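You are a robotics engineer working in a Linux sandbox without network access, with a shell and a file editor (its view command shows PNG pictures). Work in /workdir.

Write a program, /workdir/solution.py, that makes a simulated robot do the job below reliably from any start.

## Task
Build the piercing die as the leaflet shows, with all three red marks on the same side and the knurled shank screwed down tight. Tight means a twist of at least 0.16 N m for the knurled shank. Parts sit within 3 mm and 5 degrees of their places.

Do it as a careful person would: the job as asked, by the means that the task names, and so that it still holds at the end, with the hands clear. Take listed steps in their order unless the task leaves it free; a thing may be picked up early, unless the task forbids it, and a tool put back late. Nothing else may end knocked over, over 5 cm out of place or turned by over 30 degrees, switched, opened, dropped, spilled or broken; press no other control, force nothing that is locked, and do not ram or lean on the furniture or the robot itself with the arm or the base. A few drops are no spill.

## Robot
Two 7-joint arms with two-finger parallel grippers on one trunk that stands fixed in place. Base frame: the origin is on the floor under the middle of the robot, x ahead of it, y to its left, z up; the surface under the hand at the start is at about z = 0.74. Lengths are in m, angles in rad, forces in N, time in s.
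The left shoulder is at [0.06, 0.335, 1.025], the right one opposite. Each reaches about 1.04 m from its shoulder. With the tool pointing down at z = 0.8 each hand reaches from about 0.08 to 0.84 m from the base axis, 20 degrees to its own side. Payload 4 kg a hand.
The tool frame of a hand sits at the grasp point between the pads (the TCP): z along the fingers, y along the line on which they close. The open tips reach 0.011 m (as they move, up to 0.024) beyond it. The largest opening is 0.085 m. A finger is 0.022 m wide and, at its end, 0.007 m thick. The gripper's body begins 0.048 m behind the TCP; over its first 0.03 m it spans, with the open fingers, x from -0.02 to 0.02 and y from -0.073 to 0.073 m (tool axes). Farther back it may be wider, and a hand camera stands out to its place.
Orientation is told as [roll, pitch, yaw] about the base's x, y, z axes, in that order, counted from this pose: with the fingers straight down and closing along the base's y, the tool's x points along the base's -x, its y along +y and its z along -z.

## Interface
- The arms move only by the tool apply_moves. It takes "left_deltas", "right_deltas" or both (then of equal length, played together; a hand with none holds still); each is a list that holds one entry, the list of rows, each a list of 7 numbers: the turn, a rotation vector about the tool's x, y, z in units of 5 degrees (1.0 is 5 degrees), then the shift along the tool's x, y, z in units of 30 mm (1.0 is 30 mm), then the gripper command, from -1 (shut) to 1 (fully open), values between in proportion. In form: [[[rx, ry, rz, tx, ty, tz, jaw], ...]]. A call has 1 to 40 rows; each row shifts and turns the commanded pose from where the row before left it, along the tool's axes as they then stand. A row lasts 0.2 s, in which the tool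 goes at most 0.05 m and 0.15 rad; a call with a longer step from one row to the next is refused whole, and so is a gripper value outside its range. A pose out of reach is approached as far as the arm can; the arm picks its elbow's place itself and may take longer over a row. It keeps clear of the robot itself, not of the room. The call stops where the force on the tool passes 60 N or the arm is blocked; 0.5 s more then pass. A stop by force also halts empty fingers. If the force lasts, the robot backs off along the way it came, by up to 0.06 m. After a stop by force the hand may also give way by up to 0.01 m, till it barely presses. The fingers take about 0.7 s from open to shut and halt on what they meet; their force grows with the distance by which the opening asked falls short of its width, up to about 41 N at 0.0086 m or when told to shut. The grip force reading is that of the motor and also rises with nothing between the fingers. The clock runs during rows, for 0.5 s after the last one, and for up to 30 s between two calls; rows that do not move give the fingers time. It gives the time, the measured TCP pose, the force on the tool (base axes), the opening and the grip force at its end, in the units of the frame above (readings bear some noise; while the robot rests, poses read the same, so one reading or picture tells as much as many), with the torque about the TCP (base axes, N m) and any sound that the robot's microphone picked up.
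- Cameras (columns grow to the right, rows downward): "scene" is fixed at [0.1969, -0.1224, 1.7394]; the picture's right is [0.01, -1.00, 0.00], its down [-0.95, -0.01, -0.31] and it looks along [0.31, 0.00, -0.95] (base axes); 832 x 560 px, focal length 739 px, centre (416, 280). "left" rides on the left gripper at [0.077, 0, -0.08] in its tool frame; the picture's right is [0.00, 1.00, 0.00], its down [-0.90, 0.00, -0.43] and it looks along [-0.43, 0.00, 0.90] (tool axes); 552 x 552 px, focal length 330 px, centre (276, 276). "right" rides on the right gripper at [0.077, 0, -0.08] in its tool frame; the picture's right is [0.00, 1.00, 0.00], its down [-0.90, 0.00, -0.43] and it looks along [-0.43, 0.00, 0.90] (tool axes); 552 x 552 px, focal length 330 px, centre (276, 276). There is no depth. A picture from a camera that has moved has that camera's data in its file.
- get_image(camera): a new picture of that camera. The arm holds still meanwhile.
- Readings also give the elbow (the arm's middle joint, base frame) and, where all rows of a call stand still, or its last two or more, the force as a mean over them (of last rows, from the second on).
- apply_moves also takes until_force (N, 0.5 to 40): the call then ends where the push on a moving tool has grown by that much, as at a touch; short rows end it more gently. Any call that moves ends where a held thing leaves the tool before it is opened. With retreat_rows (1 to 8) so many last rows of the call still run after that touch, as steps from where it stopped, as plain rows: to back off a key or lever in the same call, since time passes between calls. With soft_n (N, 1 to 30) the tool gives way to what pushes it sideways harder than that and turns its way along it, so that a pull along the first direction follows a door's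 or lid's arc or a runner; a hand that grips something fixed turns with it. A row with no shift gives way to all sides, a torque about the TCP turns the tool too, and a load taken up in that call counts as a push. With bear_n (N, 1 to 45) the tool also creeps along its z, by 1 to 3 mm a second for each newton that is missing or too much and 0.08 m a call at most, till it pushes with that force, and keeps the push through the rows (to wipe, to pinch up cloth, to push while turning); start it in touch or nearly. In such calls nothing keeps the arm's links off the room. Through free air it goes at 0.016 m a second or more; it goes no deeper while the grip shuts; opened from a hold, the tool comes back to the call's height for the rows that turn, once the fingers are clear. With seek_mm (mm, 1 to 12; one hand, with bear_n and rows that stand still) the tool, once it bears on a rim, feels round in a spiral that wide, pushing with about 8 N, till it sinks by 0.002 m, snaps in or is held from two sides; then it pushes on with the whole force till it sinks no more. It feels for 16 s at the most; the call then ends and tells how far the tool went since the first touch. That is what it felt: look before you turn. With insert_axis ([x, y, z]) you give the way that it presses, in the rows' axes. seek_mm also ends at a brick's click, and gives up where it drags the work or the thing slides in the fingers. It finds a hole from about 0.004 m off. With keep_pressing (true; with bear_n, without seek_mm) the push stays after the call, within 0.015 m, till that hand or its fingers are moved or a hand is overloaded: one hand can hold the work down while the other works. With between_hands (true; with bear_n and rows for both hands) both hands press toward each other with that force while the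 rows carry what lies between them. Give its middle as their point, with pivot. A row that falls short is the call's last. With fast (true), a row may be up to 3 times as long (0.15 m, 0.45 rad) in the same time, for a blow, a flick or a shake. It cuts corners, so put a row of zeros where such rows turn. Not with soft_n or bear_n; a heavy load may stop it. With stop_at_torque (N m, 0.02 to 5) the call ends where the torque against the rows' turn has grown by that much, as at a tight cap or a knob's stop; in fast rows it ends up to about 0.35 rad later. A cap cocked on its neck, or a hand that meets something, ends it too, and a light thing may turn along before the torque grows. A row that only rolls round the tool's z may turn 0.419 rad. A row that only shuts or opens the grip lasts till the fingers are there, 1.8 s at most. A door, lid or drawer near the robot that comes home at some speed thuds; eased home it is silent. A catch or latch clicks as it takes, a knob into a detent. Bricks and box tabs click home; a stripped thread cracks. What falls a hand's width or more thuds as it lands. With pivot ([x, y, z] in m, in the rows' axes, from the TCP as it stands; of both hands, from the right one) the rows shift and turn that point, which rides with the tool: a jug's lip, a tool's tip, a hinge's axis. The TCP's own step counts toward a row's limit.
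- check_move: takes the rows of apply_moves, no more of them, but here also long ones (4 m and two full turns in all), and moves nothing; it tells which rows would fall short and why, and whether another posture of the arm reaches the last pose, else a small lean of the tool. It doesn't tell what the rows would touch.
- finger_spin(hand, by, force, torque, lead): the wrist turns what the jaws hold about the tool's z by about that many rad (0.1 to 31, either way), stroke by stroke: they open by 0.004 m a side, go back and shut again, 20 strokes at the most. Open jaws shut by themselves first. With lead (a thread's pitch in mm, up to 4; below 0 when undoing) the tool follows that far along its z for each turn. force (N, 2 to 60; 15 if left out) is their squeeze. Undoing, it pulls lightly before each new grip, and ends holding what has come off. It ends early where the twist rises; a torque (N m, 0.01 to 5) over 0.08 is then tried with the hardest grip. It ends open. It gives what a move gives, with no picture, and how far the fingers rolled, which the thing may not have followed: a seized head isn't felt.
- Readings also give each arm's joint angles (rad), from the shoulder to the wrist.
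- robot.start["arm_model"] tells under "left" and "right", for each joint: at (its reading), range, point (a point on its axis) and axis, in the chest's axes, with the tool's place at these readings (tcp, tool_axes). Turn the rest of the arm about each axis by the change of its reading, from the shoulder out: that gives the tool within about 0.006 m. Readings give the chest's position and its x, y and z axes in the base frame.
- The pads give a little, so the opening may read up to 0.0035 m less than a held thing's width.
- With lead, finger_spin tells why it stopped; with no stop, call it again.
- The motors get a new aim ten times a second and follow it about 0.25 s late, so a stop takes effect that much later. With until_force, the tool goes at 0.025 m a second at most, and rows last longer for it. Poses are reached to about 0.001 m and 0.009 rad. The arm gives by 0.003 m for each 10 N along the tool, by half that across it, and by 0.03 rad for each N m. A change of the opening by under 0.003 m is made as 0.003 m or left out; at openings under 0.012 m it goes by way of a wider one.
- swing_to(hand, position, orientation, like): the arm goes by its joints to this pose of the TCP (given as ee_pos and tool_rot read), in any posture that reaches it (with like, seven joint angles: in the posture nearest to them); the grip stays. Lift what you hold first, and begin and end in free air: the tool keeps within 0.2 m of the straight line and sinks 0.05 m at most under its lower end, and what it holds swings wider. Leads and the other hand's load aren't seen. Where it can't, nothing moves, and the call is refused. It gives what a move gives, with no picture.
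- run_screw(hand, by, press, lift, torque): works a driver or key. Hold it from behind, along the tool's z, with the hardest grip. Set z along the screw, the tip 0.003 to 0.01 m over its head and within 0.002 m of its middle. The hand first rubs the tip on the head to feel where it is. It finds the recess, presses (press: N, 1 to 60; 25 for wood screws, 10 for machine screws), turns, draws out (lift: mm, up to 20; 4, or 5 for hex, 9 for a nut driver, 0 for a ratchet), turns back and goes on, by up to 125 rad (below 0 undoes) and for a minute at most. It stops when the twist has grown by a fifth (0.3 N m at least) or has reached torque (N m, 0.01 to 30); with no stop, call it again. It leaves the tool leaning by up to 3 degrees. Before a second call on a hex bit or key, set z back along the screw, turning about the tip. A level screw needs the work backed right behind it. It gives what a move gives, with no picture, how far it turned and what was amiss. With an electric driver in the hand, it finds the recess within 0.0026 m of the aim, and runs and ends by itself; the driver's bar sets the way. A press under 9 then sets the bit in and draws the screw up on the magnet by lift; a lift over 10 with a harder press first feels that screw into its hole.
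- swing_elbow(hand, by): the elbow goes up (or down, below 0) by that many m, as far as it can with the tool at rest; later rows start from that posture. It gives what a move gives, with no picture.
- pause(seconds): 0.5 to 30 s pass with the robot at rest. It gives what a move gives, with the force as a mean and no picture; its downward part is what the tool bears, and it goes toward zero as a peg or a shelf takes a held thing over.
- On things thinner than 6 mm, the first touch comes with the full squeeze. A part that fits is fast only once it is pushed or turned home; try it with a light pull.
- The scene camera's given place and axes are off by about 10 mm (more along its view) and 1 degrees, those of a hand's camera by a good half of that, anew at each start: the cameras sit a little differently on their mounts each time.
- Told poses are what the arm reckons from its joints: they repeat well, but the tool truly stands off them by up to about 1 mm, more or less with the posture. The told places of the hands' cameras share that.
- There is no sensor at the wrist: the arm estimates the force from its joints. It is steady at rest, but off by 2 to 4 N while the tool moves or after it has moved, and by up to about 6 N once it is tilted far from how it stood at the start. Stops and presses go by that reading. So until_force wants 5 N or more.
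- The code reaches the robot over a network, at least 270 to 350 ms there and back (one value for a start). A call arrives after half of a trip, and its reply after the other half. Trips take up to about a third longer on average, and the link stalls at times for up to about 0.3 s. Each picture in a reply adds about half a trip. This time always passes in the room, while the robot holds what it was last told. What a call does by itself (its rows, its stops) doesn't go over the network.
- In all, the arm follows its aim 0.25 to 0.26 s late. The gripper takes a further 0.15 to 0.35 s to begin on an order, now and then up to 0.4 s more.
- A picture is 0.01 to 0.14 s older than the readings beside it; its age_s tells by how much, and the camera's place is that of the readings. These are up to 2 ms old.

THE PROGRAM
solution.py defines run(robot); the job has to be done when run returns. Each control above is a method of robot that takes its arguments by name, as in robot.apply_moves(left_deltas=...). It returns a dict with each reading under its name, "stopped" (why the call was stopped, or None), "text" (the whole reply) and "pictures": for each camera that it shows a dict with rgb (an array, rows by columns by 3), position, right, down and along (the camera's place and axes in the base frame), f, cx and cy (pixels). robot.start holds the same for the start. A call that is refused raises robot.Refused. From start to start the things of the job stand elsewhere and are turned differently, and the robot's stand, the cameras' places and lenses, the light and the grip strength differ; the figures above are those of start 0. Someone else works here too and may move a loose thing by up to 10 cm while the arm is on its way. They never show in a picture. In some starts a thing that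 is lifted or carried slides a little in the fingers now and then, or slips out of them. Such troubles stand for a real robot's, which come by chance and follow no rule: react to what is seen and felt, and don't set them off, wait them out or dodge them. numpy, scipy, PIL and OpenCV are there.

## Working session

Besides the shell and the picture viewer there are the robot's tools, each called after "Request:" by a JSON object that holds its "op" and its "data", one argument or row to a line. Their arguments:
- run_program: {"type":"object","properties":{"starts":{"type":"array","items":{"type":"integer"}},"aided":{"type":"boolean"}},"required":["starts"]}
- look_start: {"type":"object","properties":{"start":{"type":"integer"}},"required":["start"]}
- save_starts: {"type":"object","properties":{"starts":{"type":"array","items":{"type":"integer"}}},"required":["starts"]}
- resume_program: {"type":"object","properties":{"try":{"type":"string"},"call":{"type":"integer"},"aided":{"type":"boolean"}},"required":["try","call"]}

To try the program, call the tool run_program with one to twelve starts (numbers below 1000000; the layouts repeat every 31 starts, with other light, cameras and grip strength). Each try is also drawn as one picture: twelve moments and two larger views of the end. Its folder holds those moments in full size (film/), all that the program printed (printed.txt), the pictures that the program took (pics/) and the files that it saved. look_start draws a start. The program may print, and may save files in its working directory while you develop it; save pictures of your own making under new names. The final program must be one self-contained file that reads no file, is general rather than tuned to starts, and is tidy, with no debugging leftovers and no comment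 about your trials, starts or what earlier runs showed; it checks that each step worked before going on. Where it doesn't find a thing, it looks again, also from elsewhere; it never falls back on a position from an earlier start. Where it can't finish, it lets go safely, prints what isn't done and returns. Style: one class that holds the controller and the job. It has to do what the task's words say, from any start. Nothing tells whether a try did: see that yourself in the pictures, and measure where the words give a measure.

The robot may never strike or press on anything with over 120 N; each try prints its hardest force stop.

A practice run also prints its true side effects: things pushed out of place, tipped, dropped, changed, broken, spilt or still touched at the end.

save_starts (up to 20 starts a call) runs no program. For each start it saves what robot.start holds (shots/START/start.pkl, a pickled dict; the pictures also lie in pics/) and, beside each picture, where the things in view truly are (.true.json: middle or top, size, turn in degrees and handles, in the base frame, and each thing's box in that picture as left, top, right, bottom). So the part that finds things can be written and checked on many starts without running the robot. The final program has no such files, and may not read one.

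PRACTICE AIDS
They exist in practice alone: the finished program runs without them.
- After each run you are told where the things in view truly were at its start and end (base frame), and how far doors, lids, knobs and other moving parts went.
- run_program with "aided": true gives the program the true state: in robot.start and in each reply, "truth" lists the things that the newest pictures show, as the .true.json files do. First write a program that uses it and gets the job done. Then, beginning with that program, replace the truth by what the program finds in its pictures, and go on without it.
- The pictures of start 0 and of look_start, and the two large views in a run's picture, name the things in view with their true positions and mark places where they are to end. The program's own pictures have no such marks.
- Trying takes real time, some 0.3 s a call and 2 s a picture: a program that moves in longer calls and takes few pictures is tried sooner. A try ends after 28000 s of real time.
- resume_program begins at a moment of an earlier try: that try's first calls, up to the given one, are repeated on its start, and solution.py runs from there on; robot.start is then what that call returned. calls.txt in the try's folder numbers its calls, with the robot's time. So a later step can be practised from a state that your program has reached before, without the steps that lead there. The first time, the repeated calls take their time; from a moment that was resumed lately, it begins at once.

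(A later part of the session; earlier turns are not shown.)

Request:
{"op": "run_program", "data": {
  "starts": [1,6,8,23,25,30],
  "aided": true
}}

```text
start 1: the program ran to its end; ended at 47 s after 26 calls; force stops 0; side effects: none; picture: runs/007_start1/film.png
truly, at the start (base frame, m): guide pillar middle [0.536, 0.444, 0.806], turned -69.0 degrees; die spring middle [0.583, 0.321, 0.789], turned -69.0 degrees; guide bush middle [0.473, 0.42, 0.774], turned -69.0 degrees; guide pillar middle [0.557, 0.388, 0.806], turned -69.0 degrees; die spring middle [0.519, 0.297, 0.789], turned -69.0 degrees; guide bush middle [0.496, 0.357, 0.774], turned -69.0 degrees; die block middle [0.533, -0.08, 0.774], turned -87.0 degrees; die insert middle [0.598, -0.061, 0.774], turned -87.0 degrees; piercing punch middle [0.646, -0.058, 0.77], turned -87.0 degrees; die insert middle [0.601, -0.109, 0.774], turned -87.0 degrees; piercing punch middle [0.648, -0.106, 0.77], turned -87.0 degrees; die insert middle [0.603, -0.157, 0.774], turned -87.0 degrees; piercing punch middle [0.651, -0.154, 0.77], turned -87.0 degrees; upper die shoe middle [0.72, 0.183, 0.77], turned -88.0 degrees; knurled shank middle [0.442, -0.25, 0.762], turned 124.0 degrees; pillar board middle [0.529, 0.367, 0.75], turned -69.0 degrees
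truly, at the end (base frame, m): guide pillar middle [0.536, 0.444, 0.806], turned -69.0 degrees; die spring middle [0.583, 0.321, 0.789], turned -69.0 degrees; guide bush middle [0.473, 0.42, 0.774], turned -69.0 degrees; guide pillar middle [0.557, 0.388, 0.806], turned -69.0 degrees; die spring middle [0.519, 0.297, 0.789], turned -69.0 degrees; guide bush middle [0.496, 0.357, 0.774], turned -69.0 degrees; die block middle [0.533, -0.08, 0.774], turned -87.0 degrees; upper die shoe middle [0.72, 0.183, 0.77], turned -88.0 degrees; knurled shank middle [0.442, -0.25, 0.762], turned 124.0 degrees; pillar board middle [0.529, 0.367, 0.75], turned -69.0 degrees
home l 6.2 z 1.0002 err [-0.3 -0.8  0.2] [-5 -2  0] F [-1.9, -0.2, 3.1] w 0.0853 0.0  
[2.714, -0.464, 2.304, 1.576, 0.353, 1.258, -0.468]
far l 8.3 z 1.0001 err [-0.2 -1.2  0.1] [4 6 1] F [-1.1, -1.3, 1.9] w 0.0853 0.1  
[2.775, -0.415, 2.428, 1.731, 0.632, 0.682, -0.656]
home r 17.8 z 0.9997 err [ 0.1 -0.3 -0.3] [-7  0 -2] F [0.7, 0.7, -0.5] w 0.0853 0.1  
[0.286, 0.37, 0.148, 1.553, -0.049, 1.223, -0.131]
far r 19.9 z 1.0007 err [-0.1  0.5  0.7] [ 2  8 -3] F [0.4, 1.0, -1.5] w 0.0853 0.1  
[0.321, 0.347, 0.178, 1.714, 0.035, 0.6, -0.195]
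mid r 23.4 z 0.9798 err [-0.4 -1.3 -0.2] [4 0 0] F [0.8, 0.8, -1.3] w 0.0853 0.1  
[0.532, 0.658, 0.045, 1.258, 0.03, 0.726, -0.122]
mid r 26.4 z 0.9790 err [ 0.3  0.3 -1. ] [-4 -4 -1] F [0.4, 1.6, -0.1] w 0.0853 0.0  
[0.637, 0.579, 0.037, 1.297, 0.03, 1.07, -0.22]
{'stopped': None, 'text': 'every row is in reach', 'every row is in reach': '', 'pictures': {}} 0.2714388370513916
{'stopped': None, 'text': 'right hand would fall short: row 2, 3 (row 2: joint 4 at its end (1 is at the shoulder); short by 0.237 m and 0.0 rad; another posture of the arm reaches the last pose)', 'right hand would fall short': 'row 2, 3 (row 2: joint 4 at its end (1 is at the shoulder); short by 0.237 m and 0.0 rad; another posture of the arm reaches the last pose)', 'pictures': {}} 0.35247087478637695
{'stopped': None, 'text': 'right hand would fall short: row 2 (row 2: joint 7 at its end (1 is at the shoulder); short by 0.0 m and 1.571 rad; another posture of the arm reaches the last pose)', 'right hand would fall short': 'row 2 (row 2: joint 7 at its end (1 is at the shoulder); short by 0.0 m and 1.571 rad; another posture of the arm reaches the last pose)', 'pictures': {}} 0.6058263778686523
reach0.760 r 35.6 z 0.8996 err [ 0.2  0.8 -0.4] [ 0 -2  2] F [0.9, -0.6, -0.7] w 0.0853 0.1  
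[0.012, 1.155, 0.119, 0.367, -0.108, 1.62, 0.033]
reach0.775 r 37.0 z 0.9011 err [-1.6  1.6  1.1] [-2 -7  2] F [1.5, 0.1, 0.0] w 0.0853 0.0  
[-0.003, 1.297, 0.166, 0.038, -0.162, 1.801, 0.012]
reach0.785 r 38.8 z 0.8991 err [-11.8   0.4  -0.9] [ 0 -5  2] F [1.1, 1.2, 0.5] w 0.0853 0.2  
[-0.003, 1.29, 0.166, 0.059, -0.162, 1.787, 0.016]
reach0.800 r 40.1 z 0.8993 err [-25.4  -0.4  -0.7] [ -2 -11   2] F [1.3, 2.1, 0.0] w 0.0853 0.1  
[-0.007, 1.3, 0.166, 0.035, -0.164, 1.796, 0.014]
reach0.760 r 42.6 z 0.8998 err [-24.9   0.   -0.2] [ 0 -9  4] F [0.3, 0.2, 0.6] w 0.0853 0.0  
[0.037, 1.025, 0.157, 0.656, -0.134, 1.459, 0.063]
0.14024591445922852

start 6: the program ran to its end; ended at 44 s after 26 calls; force stops 0; side effects: none; picture: runs/007_start6/film.png
truly, at the start (base frame, m): guide pillar middle [0.666, 0.406, 0.806], turned -88.0 degrees; die spring middle [0.672, 0.274, 0.789], turned -88.0 degrees; guide bush middle [0.599, 0.403, 0.774], turned -88.0 degrees; guide pillar middle [0.669, 0.346, 0.806], turned -88.0 degrees; die spring middle [0.604, 0.271, 0.789], turned -88.0 degrees; guide bush middle [0.601, 0.335, 0.774], turned -88.0 degrees; die block middle [0.645, -0.073, 0.774], turned -96.0 degrees; die insert middle [0.712, -0.065, 0.774], turned -96.0 degrees; piercing punch middle [0.76, -0.07, 0.77], turned -96.0 degrees; die insert middle [0.707, -0.113, 0.774], turned -96.0 degrees; piercing punch middle [0.755, -0.118, 0.77], turned -96.0 degrees; die insert middle [0.702, -0.161, 0.774], turned -96.0 degrees; piercing punch middle [0.75, -0.166, 0.77], turned -96.0 degrees; upper die shoe middle [0.838, 0.12, 0.77], turned -98.0 degrees; knurled shank middle [0.857, -0.021, 0.769], turned -104.0 degrees; punch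 board middle [0.689, -0.133, 0.752], turned -96.0 degrees
truly, at the end (base frame, m): guide pillar middle [0.666, 0.406, 0.806], turned -88.0 degrees; die spring middle [0.672, 0.274, 0.789], turned -88.0 degrees; guide bush middle [0.599, 0.403, 0.774], turned -88.0 degrees; guide pillar middle [0.669, 0.346, 0.806], turned -88.0 degrees; die spring middle [0.604, 0.271, 0.789], turned -88.0 degrees; guide bush middle [0.601, 0.335, 0.774], turned -88.0 degrees; die block middle [0.645, -0.073, 0.774], turned -96.0 degrees; die insert middle [0.712, -0.065, 0.774], turned -96.0 degrees; piercing punch middle [0.76, -0.07, 0.77], turned -96.0 degrees; die insert middle [0.707, -0.113, 0.774], turned -96.0 degrees; piercing punch middle [0.755, -0.118, 0.77], turned -96.0 degrees; die insert middle [0.702, -0.161, 0.774], turned -96.0 degrees; piercing punch middle [0.75, -0.166, 0.77], turned -96.0 degrees; upper die shoe middle [0.838, 0.12, 0.77], turned -98.0 degrees; knurled shank middle [0.857, -0.021, 0.769], turned -104.0 degrees; pillar board middle [0.635, 0.334, 0.75], turned -88.0 degrees
e l 6.4 z 0.9999 err [ 0.1 -0.6 -0.1] [-2 -2  4] F [0.3, 0.2, 0.7] w 0.0853 0.0  
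[-0.007, 0.386, -0.264, 1.546, 0.103, 1.223, -0.278]
far l 8.6 z 0.9998 err [-0.4  0.5 -0.2] [ 4  1 -5] F [-1.4, -1.9, 1.4] w 0.0853 0.1  
[0.056, 0.354, -0.182, 1.714, 0.29, 0.606, -0.405]
home r 18.6 z 1.0001 err [0.6 0.8 0.1] [4 4 2] F [-0.5, -0.6, 1.4] w 0.0853 0.0  
[0.099, 0.377, -0.106, 1.543, 0.037, 1.227, -0.209]
far r 20.7 z 1.0004 err [-0.3 -0.7  0.4] [ 0  6 -6] F [-1.8, -0.2, 1.9] w 0.0853 0.2  
[0.157, 0.349, -0.042, 1.71, 0.188, 0.606, -0.328]
mid r 23.4 z 0.9792 err [ 1.  -0.  -0.8] [-6  4  2] F [-0.9, -0.1, 0.5] w 0.0853 0.0  
[0.428, 0.675, -0.159, 1.236, 0.239, 0.756, -0.258]
mid r 25.5 z 0.9796 err [-0.9 -0.3 -0.4] [ -1 -10   5] F [0.6, -0.8, 1.6] w 0.0853 0.1  
[0.51, 0.583, -0.185, 1.306, 0.182, 1.065, -0.325]
{'stopped': None, 'text': 'every row is in reach', 'every row is in reach': '', 'pictures': {}} 0.24308466911315918
{'stopped': None, 'text': 'right hand would fall short: row 2, 3 (row 2: joint 4 at its end (1 is at the shoulder); short by 0.236 m and 0.0 rad; another posture of the arm reaches the last pose)', 'right hand would fall short': 'row 2, 3 (row 2: joint 4 at its end (1 is at the shoulder); short by 0.236 m and 0.0 rad; another posture of the arm reaches the last pose)', 'pictures': {}} 0.29930782318115234
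{'stopped': None, 'text': 'right hand would fall short: row 2 (row 2: joint 7 at its end (1 is at the shoulder); short by 0.0 m and 1.571 rad; another posture of the arm reaches the last pose)', 'right hand would fall short': 'row 2 (row 2: joint 7 at its end (1 is at the shoulder); short by 0.0 m and 1.571 rad; another posture of the arm reaches the last pose)', 'pictures': {}} 0.5909595489501953
reach0.760 r 33.9 z 0.8997 err [-0.3 -0.6 -0.3] [ 0 -1  0] F [-1.2, 1.4, 1.2] w 0.0853 0.1  
[-0.019, 1.157, -0.058, 0.367, 0.052, 1.616, 0.0]
reach0.775 r 35.4 z 0.9006 err [-1.8 -0.1  0.6] [ 0 -7  0] F [-1.3, -1.2, 0.2] w 0.0853 0.1  
[-0.01, 1.3, -0.026, 0.037, 0.026, 1.798, 0.009]
reach0.785 r 36.4 z 0.8997 err [-12.   -0.5  -0.3] [ 0 -5  1] F [-1.0, -1.2, 0.1] w 0.0853 0.1  
[-0.01, 1.302, -0.024, 0.038, 0.024, 1.796, 0.009]
reach0.800 r 37.6 z 0.8989 err [-25.6  -0.7  -1.1] [ 0 -9  0] F [-0.8, -0.6, 1.7] w 0.0853 0.1  
[-0.01, 1.311, -0.023, 0.019, 0.023, 1.803, 0.009]
reach0.760 r 40.2 z 0.8989 err [-25.    0.   -1.1] [ 0 -9  0] F [-1.6, -1.5, 0.4] w 0.0853 0.1  
[-0.019, 1.028, -0.037, 0.654, 0.031, 1.452, -0.002]
0.14642643928527832

start 8: the program ran to its end; ended at 45 s after 26 calls; force stops 0; side effects: none; picture: runs/007_start8/film.png
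truly, at the start (base frame, m): guide pillar middle [0.727, 0.359, 0.806], turned -109.0 degrees; die spring middle [0.683, 0.234, 0.789], turned -109.0 degrees; guide bush middle [0.662, 0.381, 0.774], turned -109.0 degrees; guide pillar middle [0.707, 0.302, 0.806], turned -109.0 degrees; die spring middle [0.619, 0.256, 0.789], turned -109.0 degrees; guide bush middle [0.64, 0.317, 0.774], turned -109.0 degrees; die block middle [0.552, -0.143, 0.774], turned -88.0 degrees; die insert middle [0.617, -0.125, 0.774], turned -88.0 degrees; piercing punch middle [0.665, -0.124, 0.77], turned -88.0 degrees; die insert middle [0.619, -0.173, 0.774], turned -88.0 degrees; piercing punch middle [0.667, -0.172, 0.77], turned -88.0 degrees; die insert middle [0.62, -0.221, 0.774], turned -88.0 degrees; piercing punch middle [0.668, -0.22, 0.77], turned -88.0 degrees; upper die shoe middle [0.729, 0.028, 0.77], turned -73.0 degrees; knurled shank middle [0.542, -0.378, 0.763], turned -114.0 degrees; punch board middle [0.603, -0.196, 0.752], turned -88.0 degrees
truly, at the end (base frame, m): guide pillar middle [0.727, 0.359, 0.806], turned -109.0 degrees; die spring middle [0.683, 0.234, 0.789], turned -109.0 degrees; guide bush middle [0.662, 0.381, 0.774], turned -109.0 degrees; guide pillar middle [0.707, 0.302, 0.806], turned -109.0 degrees; die spring middle [0.619, 0.256, 0.789], turned -109.0 degrees; guide bush middle [0.64, 0.317, 0.774], turned -109.0 degrees; die block middle [0.552, -0.143, 0.774], turned -88.0 degrees; die insert middle [0.617, -0.125, 0.774], turned -88.0 degrees; piercing punch middle [0.665, -0.124, 0.77], turned -88.0 degrees; die insert middle [0.619, -0.173, 0.774], turned -88.0 degrees; piercing punch middle [0.667, -0.172, 0.77],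 turned -88.0 degrees; die insert middle [0.62, -0.221, 0.774], turned -88.0 degrees; piercing punch middle [0.668, -0.22, 0.77], turned -88.0 degrees; upper die shoe middle [0.729, 0.028, 0.77], turned -73.0 degrees; knurled shank middle [0.542, -0.378, 0.763], turned -114.0 degrees; pillar board middle [0.672, 0.304, 0.75], turned -109.0 degrees
home l 6.4 z 1.0003 err [0.5 0.2 0.3] [ 5  2 -2] F [1.2, 1.0, 0.4] w 0.0851 0.0  
[-0.03, 0.393, -0.302, 1.538, 0.126, 1.232, -0.291]
far l 8.6 z 0.9999 err [-0.3  0.2 -0.1] [-2  5  1] F [-1.1, 0.3, 0.1] w 0.0851 0.1  
[0.003, 0.363, -0.25, 1.709, 0.33, 0.616, -0.443]
home r 18.0 z 0.9994 err [ 0.2  0.2 -0.6] [2 2 0] F [1.5, -1.4, -0.9] w 0.0851 0.0  
[0.063, 0.38, -0.162, 1.545, 0.061, 1.223, -0.234]
far r 20.1 z 1.0004 err [-0.7  0.7  0.4] [-4  1  3] F [0.9, -0.6, -0.2] w 0.0851 0.1  
[0.127, 0.349, -0.089, 1.716, 0.232, 0.6, -0.36]
mid r 23.7 z 0.9805 err [ 0.1 -0.9  0.5] [ 0  1 -5] F [2.8, -1.1, 0.3] w 0.0851 0.1  
[0.405, 0.674, -0.197, 1.244, 0.278, 0.752, -0.293]
mid r 26.7 z 0.9789 err [ 1.2  0.5 -1.1] [0 1 0] F [0.6, -0.5, 0.7] w 0.0851 0.1  
[0.468, 0.6, -0.257, 1.283, 0.222, 1.087, -0.353]
{'stopped': None, 'text': 'every row is in reach', 'every row is in reach': '', 'pictures': {}} 0.25383710861206055
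{'stopped': None, 'text': 'right hand would fall short: row 2, 3 (row 2: joint 4 at its end (1 is at the shoulder); short by 0.238 m and 0.0 rad; another posture of the arm reaches the last pose)', 'right hand would fall short': 'row 2, 3 (row 2: joint 4 at its end (1 is at the shoulder); short by 0.238 m and 0.0 rad; another posture of the arm reaches the last pose)', 'pictures': {}} 0.31083035469055176
{'stopped': None, 'text': 'right hand would fall short: row 2 (row 2: joint 7 at its end (1 is at the shoulder); short by 0.001 m and 1.588 rad; another posture of the arm reaches the last pose)', 'right hand would fall short': 'row 2 (row 2: joint 7 at its end (1 is at the shoulder); short by 0.001 m and 1.588 rad; another posture of the arm reaches the last pose)', 'pictures': {}} 0.5375692844390869
reach0.760 r 35.3 z 0.9005 err [0.6 0.  0.5] [-2 -4  4] F [1.7, 0.0, -1.4] w 0.0851 0.1  
[-0.026, 1.162, -0.113, 0.358, 0.105, 1.62, -0.01]
reach0.775 r 37.0 z 0.8997 err [-1.2  0.1 -0.3] [-2 -9 -2] F [2.6, -1.0, -2.0] w 0.0851 0.1  
[-0.01, 1.297, -0.082, 0.052, 0.082, 1.785, 0.003]
reach0.785 r 38.0 z 0.9002 err [-11.1   0.    0.2] [-2 -9 -4] F [2.5, -1.0, -1.9] w 0.0851 0.3  
[-0.01, 1.295, -0.082, 0.052, 0.082, 1.784, 0.003]
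reach0.800 r 39.3 z 0.9001 err [-25.   -0.4   0.1] [ -2 -12  -4] F [2.3, -1.0, -0.5] w 0.0851 0.1  
[-0.01, 1.302, -0.082, 0.038, 0.082, 1.789, 0.003]
reach0.760 r 41.8 z 0.8997 err [-25.    0.   -0.3] [ -2 -10  -4] F [1.3, -0.7, -0.9] w 0.0851 0.0  
[-0.035, 1.028, -0.094, 0.653, 0.082, 1.452, -0.024]
0.05686163902282715

start 23: the program ran to its end; ended at 43 s after 26 calls; force stops 0; side effects: none; picture: runs/007_start23/film.png
truly, at the start (base frame, m): guide pillar middle [0.498, 0.408, 0.806], turned -60.0 degrees; die spring middle [0.563, 0.293, 0.789], turned -60.0 degrees; guide bush middle [0.439, 0.374, 0.774], turned -60.0 degrees; guide pillar middle [0.527, 0.355, 0.806], turned -60.0 degrees; die spring middle [0.504, 0.259, 0.789], turned -60.0 degrees; guide bush middle [0.472, 0.315, 0.774], turned -60.0 degrees; die block middle [0.573, -0.084, 0.774], turned -118.0 degrees; die insert middle [0.638, -0.102, 0.774], turned -118.0 degrees; piercing punch middle [0.681, -0.124, 0.77], turned -118.0 degrees; die insert middle [0.616, -0.144, 0.774], turned -118.0 degrees; piercing punch middle [0.658, -0.167, 0.77], turned -118.0 degrees; die insert middle [0.593, -0.186, 0.774], turned -118.0 degrees; piercing punch middle [0.635, -0.209, 0.77], turned -118.0 degrees; upper die shoe middle [0.686, 0.14, 0.77], turned -95.0 degrees; knurled shank middle [0.483, -0.121, 0.764], turned 50.0 degrees; pillar board middle [0.503, 0.33, 0.75], turned -60.0 degrees
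truly, at the end (base frame, m): guide pillar middle [0.498, 0.408, 0.806], turned -60.0 degrees; die spring middle [0.563, 0.293, 0.789], turned -60.0 degrees; guide bush middle [0.439, 0.374, 0.774], turned -60.0 degrees; guide pillar middle [0.527, 0.355, 0.806], turned -60.0 degrees; die spring middle [0.504, 0.259, 0.789], turned -60.0 degrees; guide bush middle [0.472, 0.315, 0.774], turned -60.0 degrees; die block middle [0.573, -0.084, 0.774], turned -118.0 degrees; die insert middle [0.638, -0.102, 0.774], turned -118.0 degrees; piercing punch middle [0.681, -0.124, 0.77], turned -118.0 degrees; die insert middle [0.616, -0.144, 0.774], turned -118.0 degrees; piercing punch middle [0.658, -0.167, 0.77], turned -118.0 degrees; die insert middle [0.593, -0.186, 0.774], turned -118.0 degrees; piercing punch middle [0.635, -0.209, 0.77], turned -118.0 degrees; upper die shoe middle [0.686, 0.14, 0.77], turned -95.0 degrees; knurled shank middle [0.483, -0.121, 0.764], turned 50.0 degrees; pillar board middle [0.503, 0.33, 0.75], turned -60.0 degrees
home l 6.3 z 0.9994 err [-0.3 -0.1 -0.6] [0 4 0] F [0.0, 1.9, 0.9] w 0.0851 0.1  
[-0.105, 0.405, -0.412, 1.539, 0.168, 1.236, -0.332]
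far l 8.4 z 1.0004 err [-0.8 -0.1  0.4] [-3  3 -3] F [1.6, -1.1, 0.6] w 0.0851 0.0  
[-0.044, 0.367, -0.314, 1.71, 0.37, 0.621, -0.471]
home r 17.7 z 1.0008 err [-0.1  0.7  0.8] [-7 -2 -2] F [0.1, -0.2, 1.2] w 0.0851 0.0  
[0.133, 0.37, -0.072, 1.55, 0.035, 1.222, -0.213]
far r 19.7 z 1.0006 err [-0.4 -0.4  0.6] [-2  3  3] F [1.3, -0.7, 0.5] w 0.0851 0.0  
[0.176, 0.346, -0.016, 1.716, 0.173, 0.595, -0.305]
mid r 22.3 z 0.9805 err [-0.1  0.8  0.5] [-4 -5  1] F [0.8, 0.8, 0.5] w 0.0851 0.2  
[0.445, 0.668, -0.131, 1.248, 0.22, 0.74, -0.25]
mid r 24.4 z 0.9805 err [-1.1 -0.   0.5] [ 4 -5  0] F [1.7, -1.1, 0.6] w 0.0851 0.1  
[0.52, 0.583, -0.164, 1.299, 0.157, 1.072, -0.311]
{'stopped': None, 'text': 'every row is in reach', 'every row is in reach': '', 'pictures': {}} 0.23917675018310547
{'stopped': None, 'text': 'right hand would fall short: row 2, 3 (row 2: joint 4 at its end (1 is at the shoulder); short by 0.237 m and 0.0 rad; another posture of the arm reaches the last pose)', 'right hand would fall short': 'row 2, 3 (row 2: joint 4 at its end (1 is at the shoulder); short by 0.237 m and 0.0 rad; another posture of the arm reaches the last pose)', 'pictures': {}} 0.28494739532470703
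{'stopped': None, 'text': 'right hand would fall short: row 2 (row 2: joint 7 at its end (1 is at the shoulder); short by 0.001 m and 1.571 rad; another posture of the arm reaches the last pose)', 'right hand would fall short': 'row 2 (row 2: joint 7 at its end (1 is at the shoulder); short by 0.001 m and 1.571 rad; another posture of the arm reaches the last pose)', 'pictures': {}} 0.5353658199310303
reach0.760 r 32.4 z 0.8994 err [ 0.2 -0.2 -0.6] [ 3 -2  4] F [0.3, 0.2, 1.6] w 0.0851 0.1  
[-0.016, 1.162, -0.038, 0.356, 0.033, 1.621, 0.005]
reach0.775 r 33.8 z 0.8998 err [-1.5  0.2 -0.2] [ 0 -7  1] F [0.1, -0.5, 0.7] w 0.0851 0.1  
[-0.007, 1.299, 0.056, 0.04, -0.054, 1.796, 0.01]
reach0.785 r 34.8 z 0.8996 err [-11.6   0.1  -0.4] [ 0 -7  1] F [0.2, -0.6, 0.1] w 0.0851 0.0  
[-0.009, 1.299, 0.056, 0.042, -0.056, 1.794, 0.01]
reach0.800 r 36.2 z 0.8991 err [-24.9  -0.2  -0.9] [  2 -10   0] F [-0.7, -1.1, 1.8] w 0.0851 0.0  
[-0.009, 1.309, 0.056, 0.019, -0.058, 1.803, 0.01]
reach0.760 r 38.8 z 0.8990 err [-25.3  -0.4  -1. ] [ 2 -8  0] F [0.7, 0.1, 0.9] w 0.0851 0.0  
[0.005, 1.025, 0.052, 0.656, -0.047, 1.452, 0.028]
0.059386253356933594

start 25: the program ran to its end; ended at 44 s after 26 calls; force stops 0; side effects: none; picture: runs/007_start25/film.png
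truly, at the start (base frame, m): guide pillar middle [0.76, 0.229, 0.806], turned -116.0 degrees; die spring middle [0.702, 0.111, 0.789], turned -116.0 degrees; guide bush middle [0.699, 0.26, 0.774], turned -116.0 degrees; guide pillar middle [0.734, 0.176, 0.806], turned -116.0 degrees; die spring middle [0.641, 0.141, 0.789], turned -116.0 degrees; guide bush middle [0.669, 0.199, 0.774], turned -116.0 degrees; die block middle [0.672, -0.264, 0.774], turned -92.0 degrees; die insert middle [0.739, -0.251, 0.774], turned -92.0 degrees; piercing punch middle [0.787, -0.253, 0.77], turned -92.0 degrees; die insert middle [0.737, -0.299, 0.774], turned -92.0 degrees; piercing punch middle [0.785, -0.301, 0.77], turned -92.0 degrees; die insert middle [0.736, -0.347, 0.774], turned -92.0 degrees; piercing punch middle [0.783, -0.349, 0.77], turned -92.0 degrees; upper die shoe middle [0.851, -0.028, 0.77], turned -87.0 degrees; knurled shank middle [0.479, -0.25, 0.769], turned 125.0 degrees; punch board middle [0.72, -0.32, 0.752], turned -92.0 degrees
truly, at the end (base frame, m): guide pillar middle [0.76, 0.229, 0.806], turned -116.0 degrees; die spring middle [0.702, 0.111, 0.789], turned -116.0 degrees; guide bush middle [0.699, 0.26, 0.774], turned -116.0 degrees; guide pillar middle [0.734, 0.176, 0.806], turned -116.0 degrees; die spring middle [0.641, 0.141, 0.789], turned -116.0 degrees; guide bush middle [0.669, 0.199, 0.774], turned -116.0 degrees; die block middle [0.672, -0.264, 0.774], turned -92.0 degrees; die insert middle [0.739, -0.251, 0.774], turned -92.0 degrees; piercing punch middle [0.787, -0.253, 0.77], turned -92.0 degrees; die insert middle [0.737, -0.299, 0.774], turned -92.0 degrees; piercing punch middle [0.785, -0.301, 0.77], turned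 -92.0 degrees; die insert middle [0.736, -0.347, 0.774], turned -92.0 degrees; piercing punch middle [0.783, -0.349, 0.77], turned -92.0 degrees; upper die shoe middle [0.851, -0.028, 0.77], turned -87.0 degrees; knurled shank middle [0.479, -0.25, 0.769], turned 125.0 degrees
home l 6.4 z 0.9990 err [ 0.4 -0.1 -1. ] [5 5 2] F [1.2, 0.3, -0.3] w 0.0851 0.0  
[0.239, 0.374, 0.084, 1.548, -0.028, 1.227, -0.154]
far l 8.6 z 1.0006 err [ 0.  -0.3  0.6] [-4  4  1] F [0.4, -0.3, 0.3] w 0.0851 0.0  
[0.274, 0.344, 0.119, 1.716, 0.068, 0.593, -0.222]
home r 18.3 z 1.0005 err [0.5 0.4 0.5] [-2  4 -1] F [0.4, -2.1, 0.0] w 0.0851 0.1  
[-0.061, 0.398, -0.347, 1.536, 0.141, 1.236, -0.307]
far r 20.4 z 1.0012 err [0.5 0.1 1.2] [-2 -1  1] F [1.5, -1.6, -0.2] w 0.0851 0.0  
[-0.019, 0.365, -0.284, 1.707, 0.363, 0.62, -0.469]
mid r 23.3 z 0.9802 err [-0.6  1.2  0.2] [ 0 -1  2] F [3.4, 0.2, -2.3] w 0.0851 0.1  
[0.312, 0.696, -0.382, 1.239, 0.454, 0.78, -0.401]
mid r 25.8 z 0.9801 err [-0.9 -0.3  0.1] [-2 -1 -2] F [1.8, 1.4, -1.2] w 0.0851 0.1  
[0.382, 0.618, -0.419, 1.286, 0.339, 1.105, -0.436]
{'stopped': None, 'text': 'every row is in reach', 'every row is in reach': '', 'pictures': {}} 0.2727844715118408
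{'stopped': None, 'text': 'right hand would fall short: row 2, 3 (row 2: joint 4 at its end (1 is at the shoulder); short by 0.237 m and 0.0 rad; another posture of the arm reaches the last pose)', 'right hand would fall short': 'row 2, 3 (row 2: joint 4 at its end (1 is at the shoulder); short by 0.237 m and 0.0 rad; another posture of the arm reaches the last pose)', 'pictures': {}} 0.32727932929992676
{'stopped': None, 'text': 'right hand would fall short: row 2 (row 2: joint 7 at its end (1 is at the shoulder); short by 0.0 m and 1.571 rad; another posture of the arm reaches the last pose)', 'right hand would fall short': 'row 2 (row 2: joint 7 at its end (1 is at the shoulder); short by 0.0 m and 1.571 rad; another posture of the arm reaches the last pose)', 'pictures': {}} 0.5674328804016113
reach0.760 r 34.3 z 0.9000 err [0.7 0.2 0. ] [ 1 -2 -2] F [0.3, -0.9, -1.6] w 0.0851 0.0  
[-0.049, 1.176, -0.272, 0.344, 0.25, 1.632, -0.044]
reach0.775 r 35.9 z 0.8988 err [-1.7  0.7 -1.2] [ 2 -5 -2] F [1.6, 0.8, -0.6] w 0.0851 0.0  
[-0.012, 1.312, -0.257, 0.024, 0.251, 1.799, 0.003]
reach0.785 r 36.9 z 0.8997 err [-11.5   0.6  -0.3] [ 4 -7 -2] F [1.9, -0.5, -1.0] w 0.0851 0.1  
[-0.012, 1.311, -0.257, 0.026, 0.251, 1.799, 0.003]
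reach0.800 r 38.1 z 0.8984 err [-25.6   0.5  -1.6] [ 4 -9 -2] F [1.6, -1.5, 2.7] w 0.0851 0.1  
[-0.01, 1.314, -0.257, 0.021, 0.251, 1.798, 0.003]
reach0.760 r 40.6 z 0.8985 err [-25.4   0.3  -1.5] [  2 -11  -2] F [1.2, -0.3, 1.2] w 0.0851 0.1  
[-0.087, 1.04, -0.279, 0.654, 0.239, 1.457, -0.082]
0.14570307731628418

start 30: the program ran to its end; ended at 45 s after 26 calls; force stops 0; side effects: none; picture: runs/007_start30/film.png
truly, at the start (base frame, m): guide pillar middle [0.74, 0.244, 0.806], turned -94.0 degrees; die spring middle [0.732, 0.112, 0.789], turned -94.0 degrees; guide bush middle [0.673, 0.248, 0.774], turned -94.0 degrees; guide pillar middle [0.737, 0.184, 0.806], turned -94.0 degrees; die spring middle [0.664, 0.116, 0.789], turned -94.0 degrees; guide bush middle [0.668, 0.18, 0.774], turned -94.0 degrees; die block middle [0.652, -0.272, 0.774], turned -105.0 degrees; die insert middle [0.72, -0.274, 0.774], turned -105.0 degrees; piercing punch middle [0.766, -0.286, 0.77], turned -105.0 degrees; die insert middle [0.708, -0.321, 0.774], turned -105.0 degrees; piercing punch middle [0.754, -0.333, 0.77], turned -105.0 degrees; die insert middle [0.695, -0.367, 0.774], turned -105.0 degrees; piercing punch middle [0.742, -0.379, 0.77], turned -105.0 degrees; upper die shoe middle [0.831, -0.085, 0.77], turned -101.0 degrees; knurled shank middle [0.52, -0.377, 0.762], turned 92.0 degrees; punch board middle [0.687, -0.338, 0.752], turned -105.0 degrees
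truly, at the end (base frame, m): guide pillar middle [0.74, 0.244, 0.806], turned -94.0 degrees; die spring middle [0.732, 0.112, 0.789], turned -94.0 degrees; guide bush middle [0.673, 0.248, 0.774], turned -94.0 degrees; guide pillar middle [0.737, 0.184, 0.806], turned -94.0 degrees; die spring middle [0.664, 0.116, 0.789], turned -94.0 degrees; guide bush middle [0.668, 0.18, 0.774], turned -94.0 degrees; die block middle [0.652, -0.272, 0.774], turned -105.0 degrees; die insert middle [0.72, -0.274, 0.774], turned -105.0 degrees; piercing punch middle [0.766, -0.286, 0.77], turned -105.0 degrees; die insert middle [0.708, -0.321, 0.774], turned -105.0 degrees; piercing punch middle [0.754, -0.333, 0.77], turned -105.0 degrees; die insert middle [0.695, -0.367, 0.774], turned -105.0 degrees; piercing punch middle [0.742, -0.379, 0.77], turned -105.0 degrees; upper die shoe middle [0.831, -0.085, 0.77], turned -101.0 degrees; knurled shank middle [0.52, -0.377, 0.762], turned 92.0 degrees; punch board middle [0.687, -0.338, 0.752], turned -105.0 degrees
ome l 6.5 z 0.9993 err [-0.6 -0.6 -0.7] [ 0 -2  2] F [-0.4, -1.3, 0.8] w 0.0851 0.0  
[0.272, 0.367, 0.134, 1.559, -0.051, 1.218, -0.131]
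far l 8.5 z 1.0003 err [ 0.2 -0.2  0.3] [-4  6 -3] F [-1.4, -0.4, 0.5] w 0.0851 0.0  
[0.304, 0.346, 0.162, 1.717, 0.031, 0.593, -0.187]
home r 17.8 z 0.9995 err [ 0.   0.2 -0.5] [2 5 2] F [-1.3, 0.7, 0.4] w 0.0851 0.0  
[-0.225, 0.442, -0.6, 1.531, 0.253, 1.253, -0.41]
far r 19.8 z 1.0006 err [0.3 1.1 0.6] [0 6 4] F [-0.4, -1.9, 0.0] w 0.0851 0.0  
[-0.155, 0.393, -0.478, 1.696, 0.492, 0.656, -0.572]
mid r 23.2 z 0.9802 err [ 0.4 -1.   0.2] [-3  2 -4] F [-0.9, -0.8, -1.0] w 0.0851 0.0  
[0.227, 0.733, -0.562, 1.232, 0.628, 0.829, -0.508]
mid r 26.0 z 0.9786 err [-0.1  0.  -1.4] [4 0 2] F [-0.3, -0.5, 0.2] w 0.0851 0.1  
[0.284, 0.656, -0.607, 1.285, 0.469, 1.133, -0.52]
{'stopped': None, 'text': 'every row is in reach', 'every row is in reach': '', 'pictures': {}} 0.24189519882202148
{'stopped': None, 'text': 'right hand would fall short: row 2, 3 (row 2: joint 4 at its end (1 is at the shoulder); short by 0.237 m and 0.0 rad; another posture of the arm reaches the last pose)', 'right hand would fall short': 'row 2, 3 (row 2: joint 4 at its end (1 is at the shoulder); short by 0.237 m and 0.0 rad; another posture of the arm reaches the last pose)', 'pictures': {}} 0.3015604019165039
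{'stopped': None, 'text': 'right hand would fall short: row 2 (row 2: joint 7 at its end (1 is at the shoulder); short by 0.0 m and 1.571 rad; another posture of the arm reaches the last pose)', 'right hand would fall short': 'row 2 (row 2: joint 7 at its end (1 is at the shoulder); short by 0.0 m and 1.571 rad; another posture of the arm reaches the last pose)', 'pictures': {}} 0.5290262699127197
reach0.760 r 35.8 z 0.9001 err [ 0.1 -0.2  0.1] [-3  0  0] F [0.0, 0.9, -0.8] w 0.0851 0.0  
[-0.072, 1.189, -0.45, 0.34, 0.422, 1.644, -0.075]
reach0.775 r 37.3 z 0.8993 err [-1.9 -0.7 -0.7] [ 6 -6  0] F [-0.6, 0.8, 1.5] w 0.0851 0.2  
[-0.014, 1.318, -0.433, 0.019, 0.426, 1.801, 0.005]
reach0.785 r 38.3 z 0.8998 err [-11.8  -0.7  -0.2] [ 6 -6  0] F [-0.5, 0.8, 1.5] w 0.0851 0.1  
[-0.014, 1.316, -0.433, 0.019, 0.426, 1.801, 0.005]
reach0.800 r 39.5 z 0.8993 err [-24.7  -0.4  -0.7] [  4 -14   0] F [-0.8, 0.3, 1.2] w 0.0851 0.1  
[-0.021, 1.299, -0.435, 0.068, 0.426, 1.768, -0.009]
reach0.760 r 41.9 z 0.8993 err [-25.4  -0.3  -0.7] [  3 -16   0] F [0.0, 1.0, 0.3] w 0.0851 0.0  
[-0.138, 1.056, -0.464, 0.66, 0.401, 1.468, -0.14]
0.15128350257873535
```

```bash
cd /workdir; ls runs; cat runs/*_start25/printed.txt | cut -c1-700
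```

```text
003_start0
004_start0
005_start0
006_start0
007_start1
007_start23
007_start25
007_start30
007_start6
007_start8
home l 6.4 z 0.9990 err [ 0.4 -0.1 -1. ] [5 5 2] F [1.2, 0.3, -0.3] w 0.0851 0.0  
[0.239, 0.374, 0.084, 1.548, -0.028, 1.227, -0.154]
far l 8.6 z 1.0006 err [ 0.  -0.3  0.6] [-4  4  1] F [0.4, -0.3, 0.3] w 0.0851 0.0  
[0.274, 0.344, 0.119, 1.716, 0.068, 0.593, -0.222]
home r 18.3 z 1.0005 err [0.5 0.4 0.5] [-2  4 -1] F [0.4, -2.1, 0.0] w 0.0851 0.1  
[-0.061, 0.398, -0.347, 1.536, 0.141, 1.236, -0.307]
far r 20.4 z 1.0012 err [0.5 0.1 1.2] [-2 -1  1] F [1.5, -1.6, -0.2] w 0.0851 0.0  
[-0.019, 0.365, -0.284, 1.707, 0.363, 0.62, -0.469]
mid r 23.3 z 0.9802 err [-0.6  1.2  0.2] [ 0 -1  2] F [3.4, 0.2, -2.3] w 0.0851 0.1  
[0.312, 0.696, -0.382, 1.239, 0.454, 0.78, -0.401]
mid r 25.8 z 0.9801 err [-0.9 -0.3  0.1] [-2 -1 -2] F [1.8, 1.4, -1.2] w 0.0851 0.1  
[0.382, 0.618, -0.419, 1.286, 0.339, 1.105, -0.436]
{'stopped': None, 'text': 'every row is in reach', 'every row is in reach': '', 'pictures': {}} 0.2727844715118408
{'stopped': None, 'text': 'right hand would fall short: row 2, 3 (row 2: joint 4 at its end (1 is at the shoulder); short by 0.237 m and 0.0 rad; another posture of the arm reaches the last pose)', 'right hand would fall short': 'row 2, 3 (row 2: joint 4 at its end (1 is at the shoulder); short by 0.237 m and 0.0 rad; another posture of the arm reaches the last pose)', 'pictures': {}} 0.32727932929992676
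{'stopped': None, 'text': 'right hand would fall short: row 2 (row 2: joint 7 at its end (1 is at the shoulder); short by 0.0 m and 1.571 rad; another posture of the arm reaches the last pose)', 'right hand would fall short': 'row 2 (row 2: joint 7 at its end (1 is at the shoulder); short by 0.0 m and 1.571 rad; another posture of the arm reaches the last pose)', 'pictures': {}} 0.5674328804016113
reach0.760 r 34.3 z 0.9000 err [0.7 0.2 0. ] [ 1 -2 -2] F [0.3, -0.9, -1.6] w 0.0851 0.0  
[-0.049, 1.176, -0.272, 0.344, 0.25, 1.632, -0.044]
reach0.775 r 35.9 z 0.8988 err [-1.7  0.7 -1.2] [ 2 -5 -2] F [1.6, 0.8, -0.6] w 0.0851 0.0  
[-0.012, 1.312, -0.257, 0.024, 0.251, 1.799, 0.003]
reach0.785 r 36.9 z 0.8997 err [-11.5   0.6  -0.3] [ 4 -7 -2] F [1.9, -0.5, -1.0] w 0.0851 0.1  
[-0.012, 1.311, -0.257, 0.026, 0.251, 1.799, 0.003]
reach0.800 r 38.1 z 0.8984 err [-25.6   0.5  -1.6] [ 4 -9 -2] F [1.6, -1.5, 2.7] w 0.0851 0.1  
[-0.01, 1.314, -0.257, 0.021, 0.251, 1.798, 0.003]
reach0.760 r 40.6 z 0.8985 err [-25.4   0.3  -1.5] [  2 -11  -2] F [1.2, -0.3, 1.2] w 0.0851 0.1  
[-0.087, 1.04, -0.279, 0.654, 0.239, 1.457, -0.082]
0.14570307731628418
```

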